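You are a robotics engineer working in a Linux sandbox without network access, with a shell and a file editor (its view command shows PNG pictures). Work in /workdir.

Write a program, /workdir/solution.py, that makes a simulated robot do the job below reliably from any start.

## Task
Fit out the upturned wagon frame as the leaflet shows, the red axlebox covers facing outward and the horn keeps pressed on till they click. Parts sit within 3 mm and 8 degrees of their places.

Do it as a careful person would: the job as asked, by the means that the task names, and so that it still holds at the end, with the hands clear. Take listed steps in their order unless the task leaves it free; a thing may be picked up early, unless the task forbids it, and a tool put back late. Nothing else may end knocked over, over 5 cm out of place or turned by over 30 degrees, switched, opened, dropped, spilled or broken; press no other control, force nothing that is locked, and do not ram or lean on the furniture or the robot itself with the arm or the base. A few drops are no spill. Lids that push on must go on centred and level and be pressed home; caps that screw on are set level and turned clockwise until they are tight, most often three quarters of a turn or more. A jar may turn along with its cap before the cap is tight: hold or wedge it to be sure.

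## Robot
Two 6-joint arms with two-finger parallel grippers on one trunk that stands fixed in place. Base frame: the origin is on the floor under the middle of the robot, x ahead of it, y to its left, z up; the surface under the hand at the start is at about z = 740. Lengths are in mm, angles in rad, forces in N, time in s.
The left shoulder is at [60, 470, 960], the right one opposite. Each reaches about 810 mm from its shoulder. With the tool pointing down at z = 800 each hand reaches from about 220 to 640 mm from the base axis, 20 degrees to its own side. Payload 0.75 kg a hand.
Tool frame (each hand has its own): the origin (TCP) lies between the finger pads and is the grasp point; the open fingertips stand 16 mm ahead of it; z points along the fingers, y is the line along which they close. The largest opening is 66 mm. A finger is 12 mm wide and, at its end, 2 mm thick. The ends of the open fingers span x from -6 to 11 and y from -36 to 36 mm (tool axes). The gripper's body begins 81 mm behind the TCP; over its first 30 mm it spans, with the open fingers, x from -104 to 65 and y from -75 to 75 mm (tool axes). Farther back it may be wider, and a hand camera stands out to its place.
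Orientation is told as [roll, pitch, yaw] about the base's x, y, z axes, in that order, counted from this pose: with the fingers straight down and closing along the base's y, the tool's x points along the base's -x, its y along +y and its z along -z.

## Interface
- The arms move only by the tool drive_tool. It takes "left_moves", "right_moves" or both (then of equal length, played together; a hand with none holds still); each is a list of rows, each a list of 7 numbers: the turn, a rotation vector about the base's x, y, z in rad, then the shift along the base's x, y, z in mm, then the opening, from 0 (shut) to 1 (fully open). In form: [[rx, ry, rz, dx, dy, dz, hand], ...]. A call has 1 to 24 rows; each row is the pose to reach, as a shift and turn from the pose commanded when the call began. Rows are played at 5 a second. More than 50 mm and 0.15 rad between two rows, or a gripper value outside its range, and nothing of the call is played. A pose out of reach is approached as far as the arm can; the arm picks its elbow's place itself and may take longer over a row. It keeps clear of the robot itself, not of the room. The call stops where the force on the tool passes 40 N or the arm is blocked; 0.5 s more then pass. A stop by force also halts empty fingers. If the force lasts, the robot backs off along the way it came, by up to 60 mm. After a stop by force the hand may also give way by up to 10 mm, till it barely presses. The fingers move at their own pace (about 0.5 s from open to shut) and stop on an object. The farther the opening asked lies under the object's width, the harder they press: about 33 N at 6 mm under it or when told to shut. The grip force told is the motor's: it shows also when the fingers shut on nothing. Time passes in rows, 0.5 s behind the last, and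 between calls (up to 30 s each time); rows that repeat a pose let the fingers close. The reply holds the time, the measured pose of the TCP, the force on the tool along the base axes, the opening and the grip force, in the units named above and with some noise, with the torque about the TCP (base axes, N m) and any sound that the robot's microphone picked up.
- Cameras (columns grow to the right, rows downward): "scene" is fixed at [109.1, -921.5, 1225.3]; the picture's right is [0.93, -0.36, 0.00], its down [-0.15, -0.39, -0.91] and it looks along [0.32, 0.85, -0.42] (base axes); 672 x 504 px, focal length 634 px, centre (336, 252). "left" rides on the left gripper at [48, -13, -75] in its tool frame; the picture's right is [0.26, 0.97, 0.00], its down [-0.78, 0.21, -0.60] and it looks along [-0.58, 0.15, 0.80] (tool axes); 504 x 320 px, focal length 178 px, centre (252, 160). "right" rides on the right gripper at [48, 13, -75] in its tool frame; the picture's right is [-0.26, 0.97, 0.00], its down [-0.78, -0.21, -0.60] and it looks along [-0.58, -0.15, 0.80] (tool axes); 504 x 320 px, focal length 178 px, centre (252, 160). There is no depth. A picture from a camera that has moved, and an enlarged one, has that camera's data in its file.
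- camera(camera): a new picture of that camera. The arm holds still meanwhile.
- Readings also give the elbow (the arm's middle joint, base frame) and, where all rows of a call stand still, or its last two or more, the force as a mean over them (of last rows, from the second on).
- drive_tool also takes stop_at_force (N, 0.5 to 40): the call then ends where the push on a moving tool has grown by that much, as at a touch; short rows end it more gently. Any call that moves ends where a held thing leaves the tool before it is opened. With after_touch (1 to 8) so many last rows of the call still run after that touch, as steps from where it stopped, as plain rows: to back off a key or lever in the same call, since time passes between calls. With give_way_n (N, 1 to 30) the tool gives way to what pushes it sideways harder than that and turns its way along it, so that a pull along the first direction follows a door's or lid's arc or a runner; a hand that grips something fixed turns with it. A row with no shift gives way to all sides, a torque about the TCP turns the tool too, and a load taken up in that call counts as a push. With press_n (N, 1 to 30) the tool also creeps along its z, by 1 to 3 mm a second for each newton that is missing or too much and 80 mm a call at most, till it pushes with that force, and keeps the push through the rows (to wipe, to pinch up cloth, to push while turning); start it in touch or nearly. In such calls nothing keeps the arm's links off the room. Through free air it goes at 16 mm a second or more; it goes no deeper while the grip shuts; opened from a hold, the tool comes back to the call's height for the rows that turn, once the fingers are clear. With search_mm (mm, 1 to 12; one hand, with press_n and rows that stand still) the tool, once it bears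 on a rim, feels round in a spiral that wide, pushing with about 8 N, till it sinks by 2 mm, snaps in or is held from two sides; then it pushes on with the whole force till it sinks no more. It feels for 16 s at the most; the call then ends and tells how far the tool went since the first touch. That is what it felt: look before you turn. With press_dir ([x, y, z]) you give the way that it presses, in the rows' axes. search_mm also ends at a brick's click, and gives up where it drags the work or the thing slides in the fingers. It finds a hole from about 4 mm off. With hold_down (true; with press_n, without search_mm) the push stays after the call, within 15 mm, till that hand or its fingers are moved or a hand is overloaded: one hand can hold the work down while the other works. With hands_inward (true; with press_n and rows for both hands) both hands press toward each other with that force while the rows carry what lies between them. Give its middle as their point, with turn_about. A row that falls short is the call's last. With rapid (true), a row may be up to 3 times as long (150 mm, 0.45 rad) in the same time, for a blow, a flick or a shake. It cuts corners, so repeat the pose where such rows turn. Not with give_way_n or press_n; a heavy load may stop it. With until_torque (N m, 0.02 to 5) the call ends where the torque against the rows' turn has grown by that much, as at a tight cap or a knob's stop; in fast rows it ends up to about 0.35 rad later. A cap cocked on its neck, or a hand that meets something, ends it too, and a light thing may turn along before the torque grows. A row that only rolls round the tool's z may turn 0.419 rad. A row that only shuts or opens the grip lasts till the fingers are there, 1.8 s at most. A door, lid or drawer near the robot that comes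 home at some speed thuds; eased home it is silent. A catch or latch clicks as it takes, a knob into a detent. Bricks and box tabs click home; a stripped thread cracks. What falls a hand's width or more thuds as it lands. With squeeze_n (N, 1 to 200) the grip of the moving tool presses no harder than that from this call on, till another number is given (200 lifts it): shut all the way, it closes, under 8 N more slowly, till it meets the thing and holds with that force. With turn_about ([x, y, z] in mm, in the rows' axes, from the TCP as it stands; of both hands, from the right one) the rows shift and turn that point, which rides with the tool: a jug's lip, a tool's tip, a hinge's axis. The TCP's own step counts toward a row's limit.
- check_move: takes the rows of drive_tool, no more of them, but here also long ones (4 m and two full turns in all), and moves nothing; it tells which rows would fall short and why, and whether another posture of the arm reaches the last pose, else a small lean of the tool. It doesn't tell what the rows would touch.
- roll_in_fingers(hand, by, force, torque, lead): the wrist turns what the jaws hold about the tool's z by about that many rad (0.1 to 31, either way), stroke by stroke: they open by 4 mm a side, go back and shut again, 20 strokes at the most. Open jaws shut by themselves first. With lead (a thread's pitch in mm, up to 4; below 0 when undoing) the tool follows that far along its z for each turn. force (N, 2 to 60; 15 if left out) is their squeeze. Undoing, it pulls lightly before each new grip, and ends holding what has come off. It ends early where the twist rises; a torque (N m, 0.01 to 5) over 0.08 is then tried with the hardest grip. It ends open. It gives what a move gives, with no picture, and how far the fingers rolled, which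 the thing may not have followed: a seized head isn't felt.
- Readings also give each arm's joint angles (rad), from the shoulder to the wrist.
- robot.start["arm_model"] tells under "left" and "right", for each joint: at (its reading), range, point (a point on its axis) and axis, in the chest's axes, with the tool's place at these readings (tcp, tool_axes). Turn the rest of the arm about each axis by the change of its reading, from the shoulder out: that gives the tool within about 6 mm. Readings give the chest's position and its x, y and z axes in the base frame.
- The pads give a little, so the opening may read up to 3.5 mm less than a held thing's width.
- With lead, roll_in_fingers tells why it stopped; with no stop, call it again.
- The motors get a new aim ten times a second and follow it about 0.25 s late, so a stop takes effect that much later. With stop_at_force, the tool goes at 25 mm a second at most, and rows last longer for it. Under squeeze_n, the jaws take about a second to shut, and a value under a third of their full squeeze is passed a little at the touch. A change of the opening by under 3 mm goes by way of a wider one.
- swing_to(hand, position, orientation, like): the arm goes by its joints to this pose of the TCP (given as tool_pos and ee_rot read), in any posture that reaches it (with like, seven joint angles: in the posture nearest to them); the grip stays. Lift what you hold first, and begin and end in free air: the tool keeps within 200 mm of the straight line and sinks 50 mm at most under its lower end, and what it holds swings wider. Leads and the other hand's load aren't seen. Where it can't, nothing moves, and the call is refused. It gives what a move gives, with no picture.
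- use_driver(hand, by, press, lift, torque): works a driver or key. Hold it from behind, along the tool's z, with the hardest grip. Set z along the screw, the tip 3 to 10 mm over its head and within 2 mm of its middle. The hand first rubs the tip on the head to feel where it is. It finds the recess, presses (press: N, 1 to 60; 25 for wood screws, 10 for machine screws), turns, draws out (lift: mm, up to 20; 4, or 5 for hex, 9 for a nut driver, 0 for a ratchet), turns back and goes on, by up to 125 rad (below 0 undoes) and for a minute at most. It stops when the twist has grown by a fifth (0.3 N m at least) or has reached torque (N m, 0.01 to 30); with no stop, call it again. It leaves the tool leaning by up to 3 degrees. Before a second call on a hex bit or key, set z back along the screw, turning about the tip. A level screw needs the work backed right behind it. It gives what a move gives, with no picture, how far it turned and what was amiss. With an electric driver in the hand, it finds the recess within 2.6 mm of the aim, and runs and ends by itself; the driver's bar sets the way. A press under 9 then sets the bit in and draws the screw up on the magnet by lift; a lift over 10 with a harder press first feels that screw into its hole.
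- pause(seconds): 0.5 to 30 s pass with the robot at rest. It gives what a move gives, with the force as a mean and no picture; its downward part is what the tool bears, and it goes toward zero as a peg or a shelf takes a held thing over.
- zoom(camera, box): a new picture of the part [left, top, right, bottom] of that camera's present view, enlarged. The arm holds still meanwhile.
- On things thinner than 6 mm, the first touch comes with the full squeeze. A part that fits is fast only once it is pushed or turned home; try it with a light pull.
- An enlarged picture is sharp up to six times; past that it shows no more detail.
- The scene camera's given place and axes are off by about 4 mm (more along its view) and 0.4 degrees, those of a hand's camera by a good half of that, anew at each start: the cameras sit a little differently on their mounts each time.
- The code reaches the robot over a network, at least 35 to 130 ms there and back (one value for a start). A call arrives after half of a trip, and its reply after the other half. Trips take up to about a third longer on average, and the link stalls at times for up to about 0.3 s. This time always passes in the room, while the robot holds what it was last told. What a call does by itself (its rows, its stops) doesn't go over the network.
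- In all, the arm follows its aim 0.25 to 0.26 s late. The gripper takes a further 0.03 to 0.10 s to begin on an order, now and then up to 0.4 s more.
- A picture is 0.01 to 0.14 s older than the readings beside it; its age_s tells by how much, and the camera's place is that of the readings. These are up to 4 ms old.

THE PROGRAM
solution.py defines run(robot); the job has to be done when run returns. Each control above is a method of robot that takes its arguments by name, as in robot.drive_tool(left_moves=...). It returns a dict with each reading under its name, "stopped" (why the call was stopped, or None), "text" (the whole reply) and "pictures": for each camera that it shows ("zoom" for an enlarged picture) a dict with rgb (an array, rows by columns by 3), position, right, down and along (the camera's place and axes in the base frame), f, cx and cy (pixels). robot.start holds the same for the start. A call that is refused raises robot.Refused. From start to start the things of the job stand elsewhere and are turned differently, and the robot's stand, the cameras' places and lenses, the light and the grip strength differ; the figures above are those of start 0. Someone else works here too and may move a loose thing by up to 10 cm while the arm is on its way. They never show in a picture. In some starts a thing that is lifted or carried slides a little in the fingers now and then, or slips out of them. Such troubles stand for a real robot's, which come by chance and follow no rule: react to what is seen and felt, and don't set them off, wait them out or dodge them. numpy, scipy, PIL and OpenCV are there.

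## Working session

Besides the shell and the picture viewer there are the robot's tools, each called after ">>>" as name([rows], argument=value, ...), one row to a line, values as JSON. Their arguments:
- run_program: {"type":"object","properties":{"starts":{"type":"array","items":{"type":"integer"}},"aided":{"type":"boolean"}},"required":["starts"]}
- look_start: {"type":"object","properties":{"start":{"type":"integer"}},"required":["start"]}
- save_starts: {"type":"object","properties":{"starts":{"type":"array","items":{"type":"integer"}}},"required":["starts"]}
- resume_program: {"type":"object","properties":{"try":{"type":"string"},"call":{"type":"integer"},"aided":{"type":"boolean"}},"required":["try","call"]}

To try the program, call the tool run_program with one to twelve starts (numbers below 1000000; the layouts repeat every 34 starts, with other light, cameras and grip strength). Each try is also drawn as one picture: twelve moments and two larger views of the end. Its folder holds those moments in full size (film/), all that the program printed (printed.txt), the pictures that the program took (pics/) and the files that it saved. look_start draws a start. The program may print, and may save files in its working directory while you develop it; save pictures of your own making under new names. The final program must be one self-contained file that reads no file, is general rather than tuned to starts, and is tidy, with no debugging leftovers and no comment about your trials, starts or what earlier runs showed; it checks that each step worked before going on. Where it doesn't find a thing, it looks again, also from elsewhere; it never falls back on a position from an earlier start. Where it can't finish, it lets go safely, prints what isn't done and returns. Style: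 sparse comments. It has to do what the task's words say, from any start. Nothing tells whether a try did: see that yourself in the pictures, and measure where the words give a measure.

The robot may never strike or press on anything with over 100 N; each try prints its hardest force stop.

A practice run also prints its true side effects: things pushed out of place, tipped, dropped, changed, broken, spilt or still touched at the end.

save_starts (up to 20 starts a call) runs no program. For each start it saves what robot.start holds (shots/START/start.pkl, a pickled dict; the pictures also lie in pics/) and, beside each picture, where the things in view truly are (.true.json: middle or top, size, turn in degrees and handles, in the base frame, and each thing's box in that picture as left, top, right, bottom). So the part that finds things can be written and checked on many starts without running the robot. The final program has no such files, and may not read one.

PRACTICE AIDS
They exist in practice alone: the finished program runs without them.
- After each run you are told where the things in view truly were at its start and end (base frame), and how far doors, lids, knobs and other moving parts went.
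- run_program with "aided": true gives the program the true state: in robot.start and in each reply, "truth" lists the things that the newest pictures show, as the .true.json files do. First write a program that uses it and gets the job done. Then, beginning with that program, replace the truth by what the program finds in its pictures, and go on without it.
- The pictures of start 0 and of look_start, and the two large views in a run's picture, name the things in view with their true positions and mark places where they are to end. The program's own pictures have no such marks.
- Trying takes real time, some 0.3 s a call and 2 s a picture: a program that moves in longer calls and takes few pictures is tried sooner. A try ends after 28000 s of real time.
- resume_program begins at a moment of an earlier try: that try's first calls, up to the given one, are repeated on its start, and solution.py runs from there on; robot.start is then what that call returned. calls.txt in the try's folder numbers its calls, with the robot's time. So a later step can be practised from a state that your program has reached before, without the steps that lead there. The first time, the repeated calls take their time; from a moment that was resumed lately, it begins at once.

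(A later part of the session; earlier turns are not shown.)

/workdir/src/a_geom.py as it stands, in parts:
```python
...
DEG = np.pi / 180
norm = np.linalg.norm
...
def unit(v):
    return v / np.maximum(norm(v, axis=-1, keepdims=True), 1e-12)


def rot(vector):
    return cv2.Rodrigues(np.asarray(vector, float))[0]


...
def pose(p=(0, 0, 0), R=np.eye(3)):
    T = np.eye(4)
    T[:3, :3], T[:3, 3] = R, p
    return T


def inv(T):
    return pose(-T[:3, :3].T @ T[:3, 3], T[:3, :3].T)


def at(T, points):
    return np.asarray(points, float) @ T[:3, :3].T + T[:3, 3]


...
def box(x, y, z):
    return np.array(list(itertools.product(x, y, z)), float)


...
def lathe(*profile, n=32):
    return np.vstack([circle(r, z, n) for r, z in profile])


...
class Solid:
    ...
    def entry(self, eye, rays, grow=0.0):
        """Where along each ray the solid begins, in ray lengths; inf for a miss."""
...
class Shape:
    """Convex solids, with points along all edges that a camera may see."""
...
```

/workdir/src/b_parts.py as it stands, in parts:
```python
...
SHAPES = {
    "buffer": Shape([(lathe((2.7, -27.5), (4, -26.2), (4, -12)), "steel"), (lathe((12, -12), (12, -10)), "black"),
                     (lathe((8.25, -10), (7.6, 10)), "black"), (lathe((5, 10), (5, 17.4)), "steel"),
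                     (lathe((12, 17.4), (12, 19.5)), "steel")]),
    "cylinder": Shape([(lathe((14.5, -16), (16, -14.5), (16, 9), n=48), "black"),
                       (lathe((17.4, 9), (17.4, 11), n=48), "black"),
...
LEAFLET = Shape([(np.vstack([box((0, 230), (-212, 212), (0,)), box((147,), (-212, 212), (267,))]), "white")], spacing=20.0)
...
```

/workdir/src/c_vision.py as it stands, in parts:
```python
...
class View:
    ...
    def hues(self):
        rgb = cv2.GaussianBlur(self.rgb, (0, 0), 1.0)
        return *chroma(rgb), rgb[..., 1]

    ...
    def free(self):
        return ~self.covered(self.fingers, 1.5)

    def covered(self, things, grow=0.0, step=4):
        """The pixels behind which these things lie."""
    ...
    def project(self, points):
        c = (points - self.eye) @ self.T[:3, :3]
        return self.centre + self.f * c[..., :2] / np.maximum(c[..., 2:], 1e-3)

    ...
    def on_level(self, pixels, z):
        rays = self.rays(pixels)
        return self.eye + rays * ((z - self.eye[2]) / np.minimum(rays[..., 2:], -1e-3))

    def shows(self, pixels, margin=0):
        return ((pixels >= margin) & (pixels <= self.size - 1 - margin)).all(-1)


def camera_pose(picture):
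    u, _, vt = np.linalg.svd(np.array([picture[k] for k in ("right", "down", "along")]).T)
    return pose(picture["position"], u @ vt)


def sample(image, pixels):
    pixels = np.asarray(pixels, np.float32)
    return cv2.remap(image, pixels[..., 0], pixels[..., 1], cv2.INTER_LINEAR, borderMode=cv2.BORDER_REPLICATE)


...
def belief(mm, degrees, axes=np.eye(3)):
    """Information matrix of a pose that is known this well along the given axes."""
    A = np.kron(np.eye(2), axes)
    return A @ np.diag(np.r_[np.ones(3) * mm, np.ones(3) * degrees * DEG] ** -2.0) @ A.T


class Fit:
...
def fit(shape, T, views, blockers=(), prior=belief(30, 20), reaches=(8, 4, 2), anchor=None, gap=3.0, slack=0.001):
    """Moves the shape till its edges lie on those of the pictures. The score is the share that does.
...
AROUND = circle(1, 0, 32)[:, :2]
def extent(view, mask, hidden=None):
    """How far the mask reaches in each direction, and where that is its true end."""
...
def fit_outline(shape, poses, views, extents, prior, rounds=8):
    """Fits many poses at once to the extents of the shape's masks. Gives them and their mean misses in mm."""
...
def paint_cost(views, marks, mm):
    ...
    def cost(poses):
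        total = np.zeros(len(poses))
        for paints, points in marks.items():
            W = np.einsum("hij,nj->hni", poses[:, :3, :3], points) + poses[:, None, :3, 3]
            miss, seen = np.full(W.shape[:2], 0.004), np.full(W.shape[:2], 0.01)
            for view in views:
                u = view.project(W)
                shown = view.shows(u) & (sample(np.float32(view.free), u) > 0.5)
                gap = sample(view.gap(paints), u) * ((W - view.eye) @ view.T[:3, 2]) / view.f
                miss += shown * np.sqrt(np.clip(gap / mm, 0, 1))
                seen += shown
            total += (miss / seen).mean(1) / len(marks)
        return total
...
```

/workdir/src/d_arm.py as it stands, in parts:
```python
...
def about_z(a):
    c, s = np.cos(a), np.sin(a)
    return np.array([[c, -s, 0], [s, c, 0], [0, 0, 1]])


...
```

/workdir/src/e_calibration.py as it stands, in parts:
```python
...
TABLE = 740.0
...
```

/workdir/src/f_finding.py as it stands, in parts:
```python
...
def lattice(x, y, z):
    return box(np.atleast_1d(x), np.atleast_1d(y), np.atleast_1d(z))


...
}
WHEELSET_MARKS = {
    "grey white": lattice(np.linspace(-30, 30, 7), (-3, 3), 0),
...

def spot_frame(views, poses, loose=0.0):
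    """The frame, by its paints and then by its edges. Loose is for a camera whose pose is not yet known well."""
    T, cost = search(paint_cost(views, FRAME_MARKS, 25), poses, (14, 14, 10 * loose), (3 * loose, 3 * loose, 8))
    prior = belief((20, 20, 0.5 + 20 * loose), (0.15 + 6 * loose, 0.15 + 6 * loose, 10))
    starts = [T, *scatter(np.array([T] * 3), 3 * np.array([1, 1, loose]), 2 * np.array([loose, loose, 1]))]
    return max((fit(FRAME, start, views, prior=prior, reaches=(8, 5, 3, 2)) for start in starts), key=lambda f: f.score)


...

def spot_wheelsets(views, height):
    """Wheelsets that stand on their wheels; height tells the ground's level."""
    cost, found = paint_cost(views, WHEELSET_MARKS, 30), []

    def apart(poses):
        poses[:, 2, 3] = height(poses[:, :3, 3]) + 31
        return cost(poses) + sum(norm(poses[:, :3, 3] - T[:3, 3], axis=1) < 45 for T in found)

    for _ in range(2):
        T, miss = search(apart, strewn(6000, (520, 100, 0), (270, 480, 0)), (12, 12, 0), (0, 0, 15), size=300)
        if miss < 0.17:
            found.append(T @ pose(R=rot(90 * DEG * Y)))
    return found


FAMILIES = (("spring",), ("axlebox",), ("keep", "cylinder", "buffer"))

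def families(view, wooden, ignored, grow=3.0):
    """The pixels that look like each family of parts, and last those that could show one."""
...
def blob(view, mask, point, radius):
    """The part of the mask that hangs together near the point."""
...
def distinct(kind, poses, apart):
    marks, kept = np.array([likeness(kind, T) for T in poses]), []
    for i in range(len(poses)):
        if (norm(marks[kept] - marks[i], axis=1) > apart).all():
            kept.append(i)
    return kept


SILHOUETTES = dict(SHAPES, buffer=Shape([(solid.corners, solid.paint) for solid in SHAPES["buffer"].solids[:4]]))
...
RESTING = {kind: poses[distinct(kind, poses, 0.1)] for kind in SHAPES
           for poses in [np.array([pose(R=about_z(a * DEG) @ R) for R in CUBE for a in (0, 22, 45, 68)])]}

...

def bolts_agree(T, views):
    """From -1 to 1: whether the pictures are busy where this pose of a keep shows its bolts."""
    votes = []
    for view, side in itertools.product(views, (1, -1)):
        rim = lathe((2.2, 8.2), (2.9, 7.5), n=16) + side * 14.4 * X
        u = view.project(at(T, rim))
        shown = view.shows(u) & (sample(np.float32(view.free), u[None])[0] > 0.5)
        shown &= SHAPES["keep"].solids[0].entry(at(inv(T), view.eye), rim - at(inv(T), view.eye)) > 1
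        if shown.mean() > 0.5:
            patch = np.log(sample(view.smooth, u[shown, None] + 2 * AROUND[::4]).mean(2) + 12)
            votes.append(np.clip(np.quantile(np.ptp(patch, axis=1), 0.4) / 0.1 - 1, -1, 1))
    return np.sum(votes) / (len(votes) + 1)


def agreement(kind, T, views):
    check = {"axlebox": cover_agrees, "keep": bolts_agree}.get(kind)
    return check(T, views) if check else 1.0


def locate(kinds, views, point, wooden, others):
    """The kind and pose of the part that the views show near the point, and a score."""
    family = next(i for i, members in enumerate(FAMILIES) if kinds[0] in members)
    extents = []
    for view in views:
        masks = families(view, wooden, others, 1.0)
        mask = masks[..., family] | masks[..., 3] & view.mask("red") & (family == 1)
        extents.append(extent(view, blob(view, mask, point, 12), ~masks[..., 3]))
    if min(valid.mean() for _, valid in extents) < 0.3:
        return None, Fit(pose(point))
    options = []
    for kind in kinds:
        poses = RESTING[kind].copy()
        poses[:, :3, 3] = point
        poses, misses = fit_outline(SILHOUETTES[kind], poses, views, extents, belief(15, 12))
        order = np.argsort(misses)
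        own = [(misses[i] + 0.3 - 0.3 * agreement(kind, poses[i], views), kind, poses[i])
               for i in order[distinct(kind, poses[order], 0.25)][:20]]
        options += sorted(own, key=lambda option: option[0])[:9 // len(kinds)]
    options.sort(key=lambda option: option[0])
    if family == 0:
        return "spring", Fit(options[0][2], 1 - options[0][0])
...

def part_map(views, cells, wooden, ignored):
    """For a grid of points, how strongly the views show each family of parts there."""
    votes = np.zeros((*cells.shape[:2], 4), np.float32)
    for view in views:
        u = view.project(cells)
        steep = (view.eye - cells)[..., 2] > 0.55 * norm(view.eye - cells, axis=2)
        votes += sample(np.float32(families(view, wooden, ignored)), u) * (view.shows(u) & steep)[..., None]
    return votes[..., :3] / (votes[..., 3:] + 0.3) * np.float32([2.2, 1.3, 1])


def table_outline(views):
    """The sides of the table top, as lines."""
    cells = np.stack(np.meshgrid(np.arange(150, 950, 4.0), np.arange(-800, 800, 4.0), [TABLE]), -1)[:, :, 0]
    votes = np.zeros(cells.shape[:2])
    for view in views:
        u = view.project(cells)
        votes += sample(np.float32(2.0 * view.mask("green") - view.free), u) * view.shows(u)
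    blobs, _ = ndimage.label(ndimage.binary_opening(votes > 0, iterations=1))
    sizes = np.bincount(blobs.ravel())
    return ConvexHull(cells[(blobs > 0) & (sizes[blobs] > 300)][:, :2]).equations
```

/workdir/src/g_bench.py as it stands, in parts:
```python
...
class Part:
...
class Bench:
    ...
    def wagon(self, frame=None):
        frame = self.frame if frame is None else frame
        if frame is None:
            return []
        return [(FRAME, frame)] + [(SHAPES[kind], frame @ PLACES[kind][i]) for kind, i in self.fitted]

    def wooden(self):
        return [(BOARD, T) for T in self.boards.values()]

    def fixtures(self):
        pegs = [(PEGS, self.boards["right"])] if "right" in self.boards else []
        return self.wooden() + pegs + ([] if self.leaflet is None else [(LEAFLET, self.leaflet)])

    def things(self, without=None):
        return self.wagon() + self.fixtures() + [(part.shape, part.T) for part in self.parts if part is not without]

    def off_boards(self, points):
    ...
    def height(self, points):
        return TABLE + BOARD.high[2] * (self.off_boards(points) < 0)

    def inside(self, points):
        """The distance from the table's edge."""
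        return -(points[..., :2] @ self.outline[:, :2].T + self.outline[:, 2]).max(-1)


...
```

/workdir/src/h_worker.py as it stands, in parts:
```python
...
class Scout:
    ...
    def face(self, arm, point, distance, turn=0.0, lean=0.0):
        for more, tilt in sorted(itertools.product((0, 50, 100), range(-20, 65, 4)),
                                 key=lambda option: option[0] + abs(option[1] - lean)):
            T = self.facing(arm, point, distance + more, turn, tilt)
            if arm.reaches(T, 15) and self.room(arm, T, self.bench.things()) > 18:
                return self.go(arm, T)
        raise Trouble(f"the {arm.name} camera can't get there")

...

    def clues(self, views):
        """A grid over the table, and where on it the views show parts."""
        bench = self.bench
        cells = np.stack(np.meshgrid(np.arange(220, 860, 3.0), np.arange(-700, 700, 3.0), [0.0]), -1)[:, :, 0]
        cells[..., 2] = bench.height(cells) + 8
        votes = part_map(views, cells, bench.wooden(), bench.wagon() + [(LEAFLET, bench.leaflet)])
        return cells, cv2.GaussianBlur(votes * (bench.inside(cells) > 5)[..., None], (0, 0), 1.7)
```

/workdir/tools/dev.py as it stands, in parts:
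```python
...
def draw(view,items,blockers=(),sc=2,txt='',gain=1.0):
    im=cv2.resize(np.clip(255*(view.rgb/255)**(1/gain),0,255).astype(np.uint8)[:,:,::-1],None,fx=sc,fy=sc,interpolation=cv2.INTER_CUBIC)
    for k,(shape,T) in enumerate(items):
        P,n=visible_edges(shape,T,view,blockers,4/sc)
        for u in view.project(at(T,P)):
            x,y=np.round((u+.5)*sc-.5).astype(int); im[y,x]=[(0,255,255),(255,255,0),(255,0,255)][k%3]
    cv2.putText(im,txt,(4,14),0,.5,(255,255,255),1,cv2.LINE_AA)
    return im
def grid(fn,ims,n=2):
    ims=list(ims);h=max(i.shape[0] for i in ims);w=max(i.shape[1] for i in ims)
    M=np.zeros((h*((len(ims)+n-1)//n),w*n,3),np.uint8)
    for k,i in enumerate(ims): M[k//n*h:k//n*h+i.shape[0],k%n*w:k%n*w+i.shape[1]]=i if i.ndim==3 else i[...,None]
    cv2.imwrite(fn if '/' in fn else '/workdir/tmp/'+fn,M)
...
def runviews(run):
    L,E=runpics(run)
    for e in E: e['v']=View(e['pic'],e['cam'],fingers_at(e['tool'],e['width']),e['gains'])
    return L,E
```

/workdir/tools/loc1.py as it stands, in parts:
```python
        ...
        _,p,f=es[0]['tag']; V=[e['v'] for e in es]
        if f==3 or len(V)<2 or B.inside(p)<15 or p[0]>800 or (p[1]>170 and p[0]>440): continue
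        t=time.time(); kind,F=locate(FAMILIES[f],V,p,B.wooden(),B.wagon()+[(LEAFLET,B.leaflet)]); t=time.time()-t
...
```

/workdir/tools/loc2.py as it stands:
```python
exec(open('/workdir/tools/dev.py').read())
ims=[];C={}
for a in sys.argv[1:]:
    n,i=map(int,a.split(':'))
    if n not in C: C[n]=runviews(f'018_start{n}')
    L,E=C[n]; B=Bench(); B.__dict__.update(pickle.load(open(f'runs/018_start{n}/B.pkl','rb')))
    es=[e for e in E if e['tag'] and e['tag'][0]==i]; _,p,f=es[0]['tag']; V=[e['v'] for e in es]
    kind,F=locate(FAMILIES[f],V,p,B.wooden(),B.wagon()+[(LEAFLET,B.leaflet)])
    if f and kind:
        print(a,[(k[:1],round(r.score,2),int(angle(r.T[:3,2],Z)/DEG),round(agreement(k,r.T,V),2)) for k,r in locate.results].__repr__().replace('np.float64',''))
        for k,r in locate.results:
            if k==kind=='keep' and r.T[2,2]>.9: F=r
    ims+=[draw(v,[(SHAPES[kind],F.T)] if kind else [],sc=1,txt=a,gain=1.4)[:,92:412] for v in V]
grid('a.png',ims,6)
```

View /workdir/tmp/a.png

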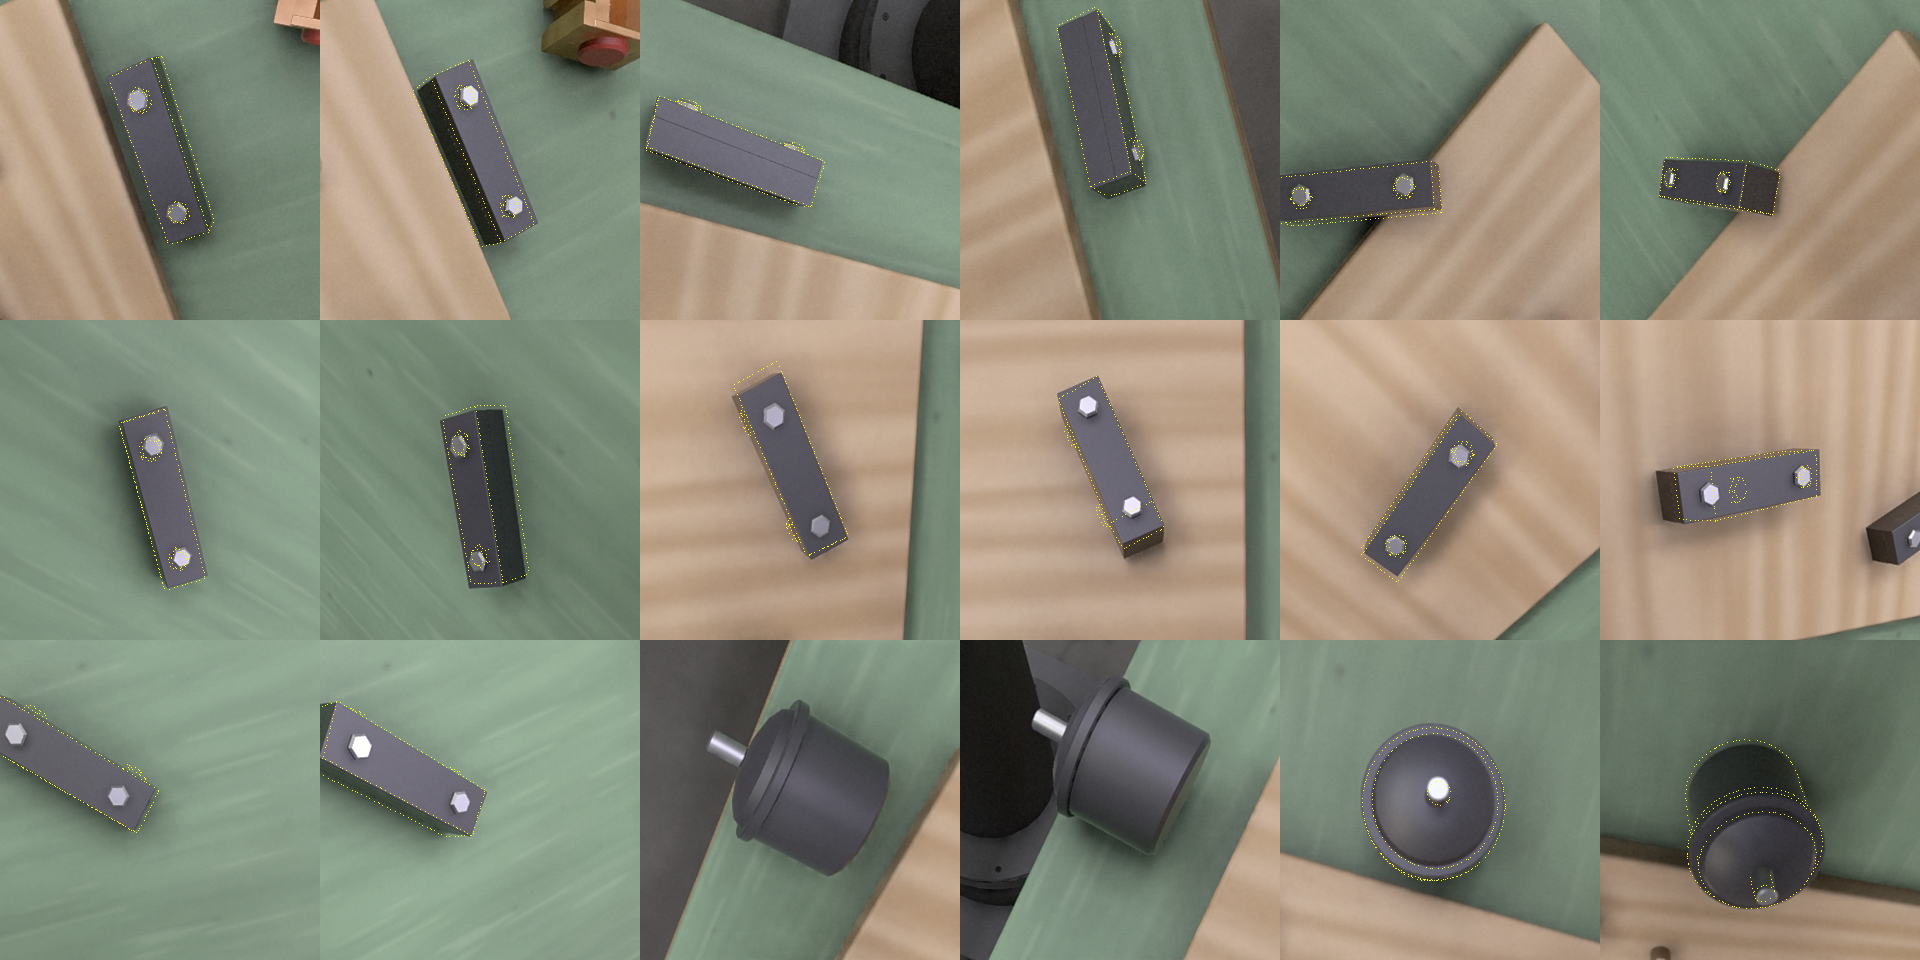

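```bash
cd /workdir && export OMP_NUM_THREADS=1 && python - <<'E'
s=open('src/f_finding.py').read()
a=s.index('def bolts_agree('); b=s.index('def part_map(')
s=s[:a]+'''def bolts_agree(T, views):
    """From -1 to 1: whether the pictures are busy where this pose of a keep has its bolts, and on no other face."""
    def busy(place, facing):
        votes = []
        for view, side in itertools.product(views, (1, -1)):
            rim, eye = lathe((2.2, 8.2), (2.9, 7.5), n=16) + side * 14.4 * X, at(inv(place), view.eye)
            u = view.project(at(place, rim))
            shown = view.sees(u) & (SHAPES["keep"].solids[0].entry(eye, rim - eye) > 1)
            if shown.mean() > 0.5 and unit(eye)[2] > facing:
                patch = np.log(sample(view.smooth, u[shown, None] + 2 * AROUND[::4]).mean(2) + 12)
                votes.append(np.clip(np.quantile(np.ptp(patch, axis=1), 0.4) / 0.1 - 1, -1, 1))
        return np.sum(votes) / (len(votes) + 1)

    return max(busy(T, -1) - max(0, *(busy(T @ pose(R=rot(a * DEG * X)), 0.6) for a in (90, 180, 270))), -1)


def agreement(kind, T, views):
    check = {"axlebox": cover_agrees, "keep": bolts_agree}.get(kind)
    return check(T, views) if check else 0.8


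def silhouette(view, family, point, bench, others):
    """The extent of the part near the point."""
    masks = families(view, bench.wooden(), others, 1.0)
    mask, shown = masks[..., family], masks[..., 3]
    if family == 1:
        mask = mask | view.mask("red")
    if family == 2:
        light = view.hues[2]
        tops = view.covered([(BOARD_TOP, T) for T in bench.boards.values()])
        for ground, paint in ((tops, "wood"), (~tops, "green")):
            if view.mask(paint).mean() > 0.05:
                mask = mask | ground & (light < 0.5 * np.median(light[view.mask(paint)]))
        pixels = np.indices(view.size).T
        shown = shown & (bench.inside(view.on_level(pixels, TABLE)) > 3)
        shown &= tops | ~view.covered(bench.wooden(), 1.5) | masks[..., 2] & (light > 40)
    return extent(view, blob(view, mask & shown, point, 12), ~shown)


def locate(kinds, views, point, bench, others):
    """The kind and pose of the part that the views show near the point, and a score."""
    family = next(i for i, members in enumerate(FAMILIES) if kinds[0] in members)
    extents = [silhouette(view, family, point, bench, others) for view in views]
    if min(valid.mean() for _, valid in extents) < 0.3:
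        return None, Fit(pose(point))
    options = []
    for kind in kinds:
        poses = RESTING[kind].copy()
        poses[:, :3, 3] += [*point[:2], bench.height(point)]
        poses, misses = fit_outline(SILHOUETTES[kind], poses, views, extents, belief((15, 15, 5), 12))
        order = np.argsort(misses)
        own = [(misses[i] + 0.3 * (0.8 - agreement(kind, poses[i], views)), kind, poses[i])
               for i in order[distinct(kind, poses[order], 0.25)][:20]]
        options += sorted(own, key=lambda option: option[0])[:max(8 // len(kinds), 4)]
    options.sort(key=lambda option: option[0])
    if family == 0:
        return "spring", Fit(options[0][2], 1 - 0.7 * options[0][0])
    results = []
    for miss, kind, T in options:
        if miss < options[0][0] + 0.5 or max(found.score for _, found in results) < 0.55:
            found = fit(SHAPES[kind], T, views, [(*other, 0.5) for other in others], reaches=(14, 9, 6, 4, 2), slack=0.2, gap=4)
            found.score += 0.25 * (agreement(kind, found.T, views) - 0.8)
            results.append((kind, found))
    locate.results = results
    return max(results, key=lambda result: result[1].score)


'''+s[b:]
s=s.replace('''for poses in [np.array([pose(R=about_z(a * DEG) @ R) for R in CUBE for a in (0, 22, 45, 68)])]}''','''for poses in [np.array([pose(-(SHAPES[kind].hull @ R[2]).min() * Z, about_z(a * DEG) @ R)
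                                   for R in CUBE for a in (0, 22.5, 45, 67.5)])]}''')
open('src/f_finding.py','w').write(s)
s=open('src/b_parts.py').read()
s=s.replace('''PEGS = ''','''BOARD_TOP = Shape([(box((-148.5, 148.5), (-108.5, 108.5), (9.9, 10)), "wood")], spacing=20.0)
PEGS = ''').replace("\n\n\n\n\n","\n\n\n")
open('src/b_parts.py','w').write(s)
s=open('src/c_vision.py').read()
s=s.replace('''

def camera_pose''','''
    def sees(self, pixels):
        x, y = np.moveaxis(np.clip(pixels + 0.5, 0, self.size - 1).astype(int), -1, 0)
        return self.shows(pixels) & self.free[y, x]


def camera_pose''').replace('''view.shows(u) & (sample(np.float32(view.free), u) > 0.5)''','view.sees(u)')
open('src/c_vision.py','w').write(s)
E
sed -i 's/,B.wooden(),B.wagon/,B,B.wagon/' tools/loc1.py tools/loc2.py; sed -i 's/if f==3 or len/if f!=2 or len/' tools/loc1.py; python tools/loc1.py 0 2 8 10 15 | sed 's/ dz[-0-9.]*//g'
```

```text
0 8 buf 0.75 [0.3] tilt 90 90 0.6s | 0 10 buf 0.75 [0.34] tilt 90 90 0.4s | 0 12 buf 0.77 [0.36] tilt 90 90 0.5s | 0 14 buf 0.75 [0.37] tilt 90 90 0.5s | 0 20 kee 0.79 [0.58] tilt 1 z747.4 0.3s | 0 21 cyl 0.67 [0.45] tilt 1 0 0.3s | 0 27 kee 0.73 [0.68] tilt 89 z746.5 0.3s | 0 28 kee 0.73 [0.72] tilt 179 z745.0 0.3s | 0 31 kee 0.77 [0.5] tilt 21 z753.5 0.3s | 0 34 kee 0.83 [0.55] tilt 0 z744.7 0.3s | 
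2 10 cyl 0.23 [0.23] tilt 97 90 0.5s | 2 11 buf 0.76 [0.3] tilt 90 90 0.6s | 2 13 buf 0.81 [0.34] tilt 90 90 0.4s | 2 14 buf 0.29 [0.27] tilt 176 z752.4 0.5s | 2 15 buf 0.79 [0.28] tilt 90 90 0.6s | 2 17 buf 0.82 [0.32] tilt 90 90 0.4s | 2 20 cyl 0.58 [0.47] tilt 0 0 0.3s | 2 23 kee 0.77 [0.51] tilt 1 z757.4 0.2s | 
8 0 buf 0.79 [0.32] tilt 90 90 0.5s | 8 1 buf 0.80 [0.33] tilt 91 90 0.5s | 8 3 buf 0.76 [0.27] tilt 90 90 0.5s | 8 4 buf 0.79 [0.3] tilt 90 90 0.5s | 8 7 kee 0.75 [0.5] tilt 1 0 0.2s | 
10 6 cyl 0.31 [0.3] tilt 95 90 0.5s | 10 7 buf 0.59 [0.26] tilt 85 90 0.4s | 10 8 buf 0.83 [0.3] tilt 90 90 0.4s | 10 10 buf 0.80 [0.34] tilt 90 90 0.5s | 10 11 buf 0.82 [0.38] tilt 90 90 0.4s | 10 15 cyl 0.59 [0.42] tilt 0 0 0.2s | 
15 0 kee 0.43 [0.32] tilt 89 90 0.5s | 15 1 buf 0.83 [0.29] tilt 90 90 0.6s | 15 3 buf 0.79 [0.34] tilt 90 90 0.5s | 15 4 buf 0.80 [0.29] tilt 90 90 0.6s | 15 5 buf 0.52 [0.32] tilt 83 90 0.6s | 15 12 cyl 0.66 [0.34] tilt 86 86 0.3s | 15 14 kee 0.56 [0.5] tilt 179 z756.7 0.3s | 15 18 kee 0.83 [0.56] tilt 0 z758.8 0.2s | 15 21 kee 0.69 [0.63] tilt 1 z748.2 0.3s | 15 22 kee 0.65 [0.47] tilt 5 z748.5 0.2s | 15 23 kee 0.74 [0.62] tilt 4 z747.8 0.3s | 
```

```bash
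cd /workdir && export OMP_NUM_THREADS=1 && sed -i "s/.replace('np.float64','')/.replace('np.float64','').replace('np.float32','')/" tools/loc2.py && python tools/loc2.py 0:28 15:14 15:21
```

```text
0:28 [('k', (0.72), 88, (0.34)), ('k', (0.6), 91, (0.03)), ('k', (0.73), 178, (0.0)), ('k', (0.3), 1, (-0.58))]
15:14 [('k', (0.4), 14, (0.0)), ('k', (0.56), 179, (-0.8)), ('k', (0.49), 97, (0.01)), ('k', (0.5), 89, (0.02))]
15:21 [('k', (0.69), 1, (0.39)), ('k', (0.5), 88, (-0.18)), ('k', (0.63), 178, (-0.37))]
```

View /workdir/tmp/a.png

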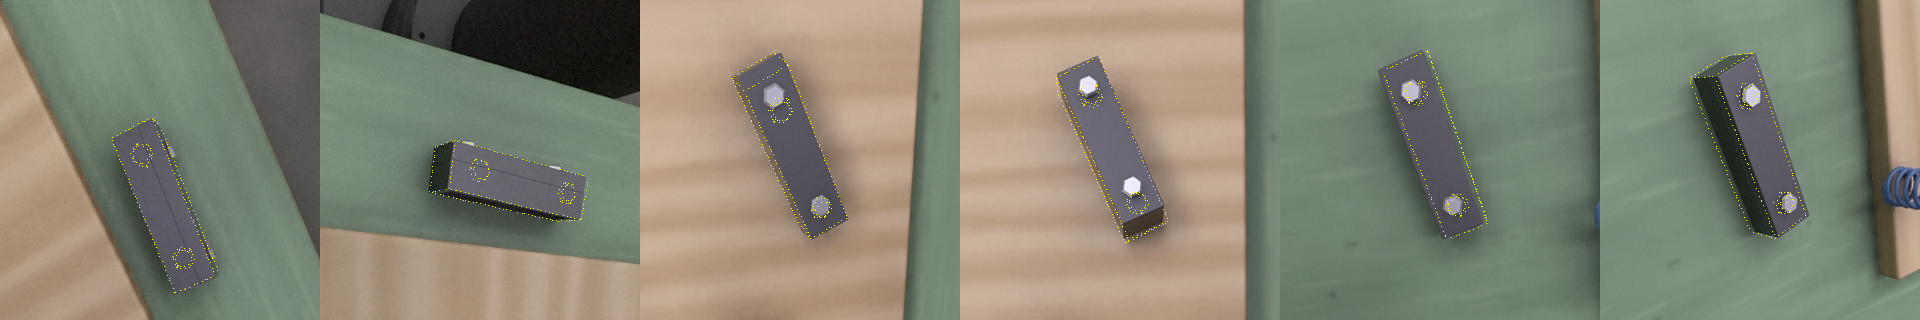

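```bash
cd /workdir && export OMP_NUM_THREADS=1 && python - <<'E'
s=open('src/f_finding.py').read()
a=s.index('    results = []\n'); b=s.index('def part_map(')
s=s[:a]+'''    results, blockers = [], [(*other, 0.5) for other in others]
    for miss, kind, T in options:
        if miss < options[0][0] + 0.5 or max(found.score for _, found in results) < 0.55:
            results.append((kind, fit(SHAPES[kind], T, views, blockers, reaches=(14, 9, 6, 4, 2), slack=0.2, gap=4)))
    kind, best = max(results, key=lambda result: result[1].score)
    if kind == "keep":
        results = [(kind, fit(SHAPES[kind], best.T @ pose(R=rot(a * DEG * X)), views, blockers, reaches=(4, 2), slack=0.2))
                   for a in (0, 90, 180, 270)]
    for kind, found in results:
        found.score += 0.25 * (agreement(kind, found.T, views) - 0.8) - 0.08 * (found.T[2, 2] < -0.7)
    locate.results = results
    return max(results, key=lambda result: result[1].score)


'''+s[b:]
open('src/f_finding.py','w').write(s)
E
python tools/loc1.py 0 15 | tr '|' '\n' | grep kee; python - <<'E'
exec(open('/workdir/tools/dev.py').read())
ims=[]
for n in (0,2,10):
    L,E=runviews(f'018_start{n}')
    ims+=[draw(e['v'],[],sc=1) for e in E if e['tag'] and e['tag'][2]==3][:2]
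    ims+=[cv2.imread(f'runs/018_start{n}/map.png')]
grid('a.png',ims,3)
E
```

```text
 0 20 kee 0.75 [0.65] tilt 1 z747.3 0.3s 
 0 27 kee 0.73 [0.6] tilt 89 z746.5 0.3s 
 0 31 kee 0.77 [0.42] tilt 21 z753.5 0.3s 
 0 34 kee 0.83 [0.47] tilt 0 z744.6 0.3s 
15 0 kee 0.44 [0.28] tilt 89 90 dz-2.4 0.5s 
 15 14 kee 0.82 [0.48] tilt 0 z758.8 0.3s 
 15 18 kee 0.83 [0.49] tilt 0 z758.8 0.3s 
 15 21 kee 0.67 [0.54] tilt 1 z748.1 0.3s 
 15 22 kee 0.68 [0.44] tilt 3 z748.2 0.3s 
 15 23 kee 0.77 [0.62] tilt 1 z748.7 0.3s 
```

View /workdir/tmp/a.png

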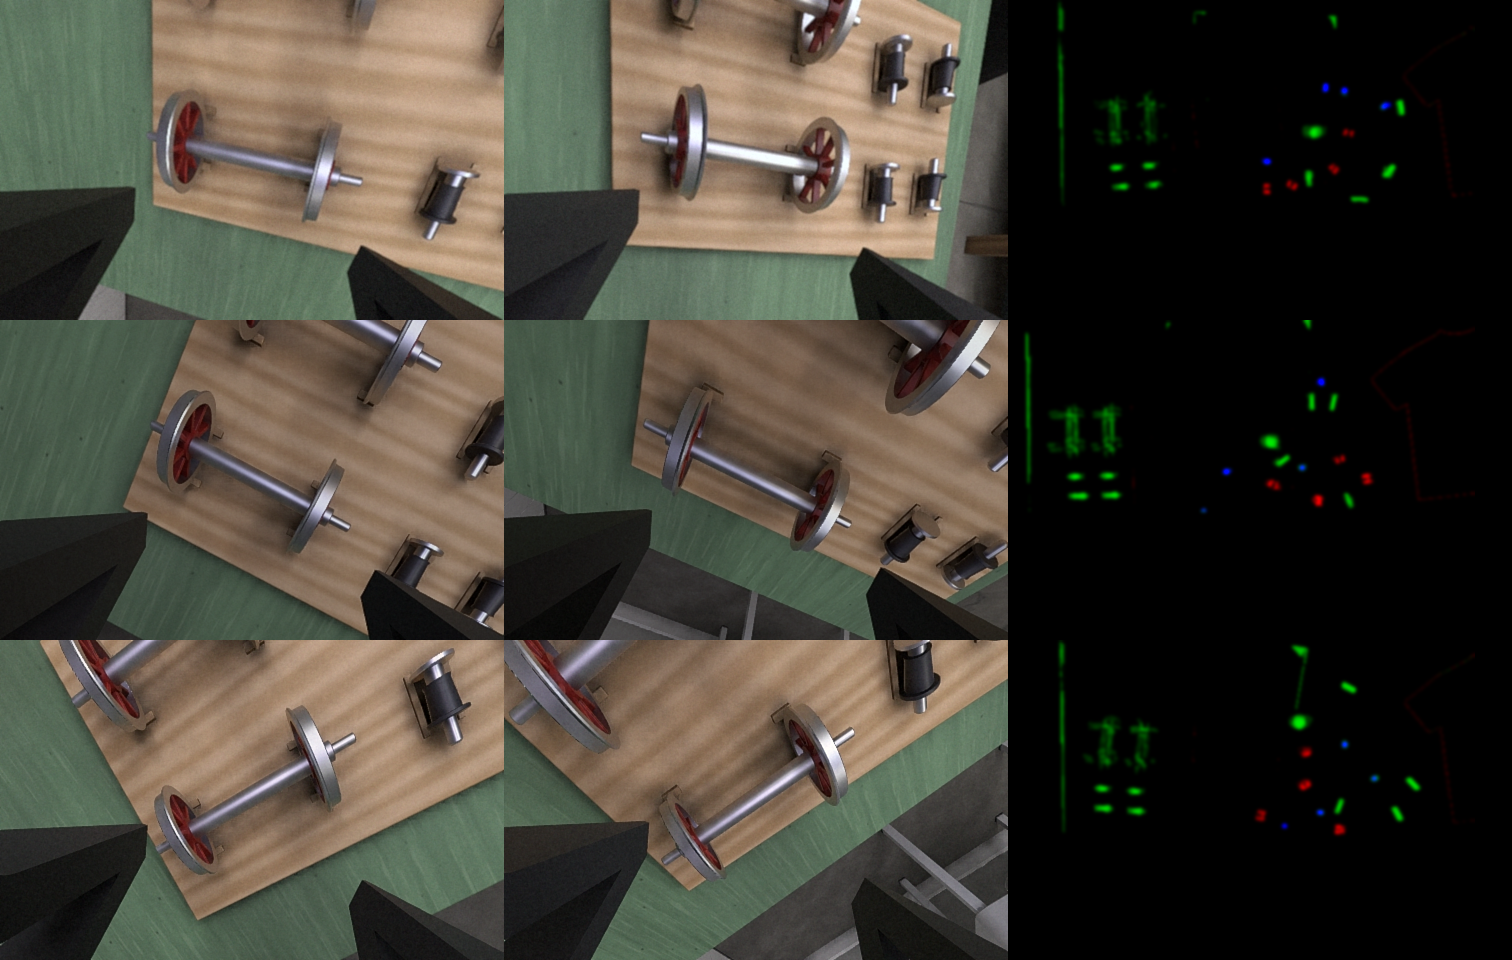

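```bash
cd /workdir && export OMP_NUM_THREADS=1 && python - <<'E'
s=open('src/f_finding.py').read()
a=s.index('WHEELSET_MARKS'); b=s.index('\n\ndef spot_frame')
s=s[:a]+s[b:]
a=s.index('def spot_wheelsets'); b=s.index('FAMILIES =')
s=s[:a]+'''def table_grid(height, lift, step=3.0):
    cells = np.stack(np.meshgrid(np.arange(220, 860, step), np.arange(-700, 700, step), [0.0]), -1)[:, :, 0]
    cells[..., 2] = height(cells) + lift
    return cells


def vote(views, cells, masks):
    """For a grid of points, the share of the views in whose masks they lie. The last mask tells what a view shows."""
    votes = 0
    for view in views:
        u = view.project(cells)
        steep = (view.eye - cells)[..., 2] > 0.55 * norm(view.eye - cells, axis=2)
        votes += sample(np.float32(masks(view)), u) * (view.shows(u) & steep)[..., None]
    return votes[..., :-1] / (votes[..., -1:] + 0.3)


def spot_wheelsets(views, bench):
    """Wheelsets that stand on their wheels: a steel bar between two red discs."""
    def masks(view):
        shown = view.free & ~view.covered(bench.wagon() + [(LEAFLET, bench.leaflet)], 2.0)
        return np.dstack([view.mask("grey white"), view.mask("red"), shown]) & shown[..., None]

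    cells = table_grid(bench.height, 31)
    steel, red = cv2.split(cv2.GaussianBlur(vote(views, cells, masks), (0, 0), 0.7))
    middles = cells[(steel > 0.25) & (bench.inside(cells) > 10)]
    yaws = np.arange(0, 180, 6) * DEG

    def along(votes, x, y):
        offsets = np.vstack([lattice(x, y, 0) @ about_z(yaw).T for yaw in yaws])
        u = (middles[:, None, :2] + offsets[:, :2] - cells[0, 0, :2]) / 3
        return sample(votes, u).reshape(len(middles), len(yaws), -1).mean(2)

    found = []
    if len(middles):
        discs = np.minimum(*(along(red, x, (-19, -12, 12, 19)) for x in (-46, 46)))
        scores = (along(steel, range(-30, 31, 10), 0) - along(steel, (-15, 0, 15), (-18, 18))) * np.sqrt(discs)
        for _ in range(6):
            i, k = np.unravel_index(scores.argmax(), scores.shape)
            if scores[i, k] < 0.08:
                break
            T = pose(middles[i], about_z(yaws[k]) @ rot(90 * DEG * Y))
            near = sorted((view for view in views if view.sees(view.project(at(T, [46 * Z, -46 * Z]))).any()),
                          key=lambda view: norm(view.eye - middles[i]))
            best = fit(SHAPES["wheelset"], T, near[:5], prior=belief(6, 5), reaches=(6, 4, 2), slack=0.1)
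            found += [best.T] * bool(best.score > 0.55)
            print('%.2f/%.2f'%(scores[i,k],best.score),end=' ')
            scores[norm(middles - middles[i], axis=1) < (45 if best.score > 0.55 else 10)] = 0
    return found


'''+s[b:]
a=s.index('def part_map'); b=s.index('def table_outline')
s=s[:a]+'''def clues(views, bench):
    """A grid over the table, and how strongly the views show each family of parts there."""
    cells, ignored = table_grid(bench.height, 8), bench.wagon() + bench.loose() + [(LEAFLET, bench.leaflet)]
    votes = vote(views, cells, lambda view: families(view, bench.wooden(), ignored)) * np.float32([2.2, 1.3, 1])
    votes[bench.inside(cells) < 0] = 0
    votes[bench.inside(cells) < 12, 2] = 0
    return cells, cv2.GaussianBlur(votes, (0, 0), 1.7)


'''+s[b:]
open('src/f_finding.py','w').write(s)
s=open('src/g_bench.py').read()
s=s.replace('''    def things(self, without=None):
        return self.wagon() + self.fixtures() + [(part.shape, part.T) for part in self.parts if part is not without]
''','''    def loose(self, without=None):
        return [(part.shape, part.T) for part in self.parts if part is not without]

    def things(self, without=None):
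        return self.wagon() + self.fixtures() + self.loose(without)
''')
open('src/g_bench.py','w').write(s)
s=open('src/h_worker.py').read()
s=s[:s.index('\n    def clues')]
open('src/h_worker.py','w').write(s)
E
cat > tools/ws1.py <<'E'
exec(open('/workdir/tools/dev.py').read())
ims=[]
for n in (0,2,8,10,15):
    L,E=runviews(f'018_start{n}'); B=Bench(); B.__dict__.update(pickle.load(open(f'runs/018_start{n}/B.pkl','rb')))
    V=[e['v'] for e in E if 'sweep' in e['stack'] and e['name']=='zoom']
    t=time.time(); W=spot_wheelsets(V,B); print(n,len(V),[T[:3,3].round() for T in W],'%.1fs'%(time.time()-t))
    B.parts=[Part('wheelset',T) for T in W]; t=time.time(); cells,M=clues(V,B); S=M.max(2)
    while S.max()>.2:
        k=np.unravel_index(S.argmax(),S.shape); print('%d:%.2f'%(M[k].argmax(),S.max()),end=' '); S[norm(cells-cells[k],axis=2)<(16,24,34)[M[k].argmax()]]=0
    print('%.1fs'%(time.time()-t)); ims.append((M.clip(0,1)[::-1,::-1][...,[0,2,1]]*255).astype(np.uint8).transpose(1,0,2))
grid('a.png',ims,3)
E
python tools/ws1.py
```

```text
0.52/0.72 0.35/0.46 0.12/0.30 0.11/0.36 0 32 [array([483., 371., 782.])] 1.0s
0:1.39 0:1.35 0:1.26 0:1.22 1:1.15 1:1.06 1:0.94 1:0.93 2:0.92 2:0.83 2:0.83 2:0.77 2:0.76 2:0.74 2:0.74 2:0.71 0:0.66 2:0.65 2:0.54 2:0.47 2:0.44 0:0.40 0:0.39 0:0.35 0:0.33 0:0.29 0:0.23 2:0.23 0:0.22 2:0.22 2:0.22 0:0.21 0.7s
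0.61/0.79 0.57/0.64 0.12/0.32 0.09/0.34 2 32 [array([520., 388., 781.]), array([517., 491., 780.])] 0.8s
0:1.43 0:1.33 1:1.12 1:1.12 1:1.06 1:1.02 2:0.93 0:0.88 2:0.82 2:0.82 2:0.81 2:0.80 2:0.78 2:0.74 2:0.73 2:0.68 0:0.64 2:0.42 1:0.40 1:0.33 2:0.31 2:0.31 1:0.26 2:0.23 0:0.23 0.7s
0.65/0.72 0.54/0.79 8 32 [array([503., 223., 781.]), array([504., 323., 781.])] 0.7s
0:1.41 1:1.16 1:1.16 0:1.14 0:1.12 0:1.04 1:0.97 1:0.94 2:0.90 2:0.86 2:0.84 2:0.78 2:0.77 2:0.76 2:0.75 2:0.75 2:0.72 0:0.22 1:0.21 0.7s
0.54/0.81 0.52/0.56 0.09/0.31 10 32 [array([532., 296., 783.]), array([538., 398., 777.])] 0.8s
1:1.13 0:1.12 1:1.12 1:1.04 0:1.00 1:0.99 2:0.93 0:0.88 2:0.84 2:0.83 2:0.82 2:0.79 2:0.79 2:0.78 2:0.78 2:0.74 0:0.63 2:0.23 0.7s
0.65/0.84 0.60/0.84 0.09/0.28 15 32 [array([544., 317., 780.]), array([546., 417., 780.])] 0.8s
0:1.42 0:1.22 1:1.15 1:1.11 0:1.10 1:1.08 1:1.08 0:1.08 2:0.83 2:0.83 2:0.82 2:0.82 2:0.82 2:0.81 2:0.75 2:0.75 2:0.74 0:0.41 0:0.36 2:0.29 1:0.21 0:0.20 0.7s
```

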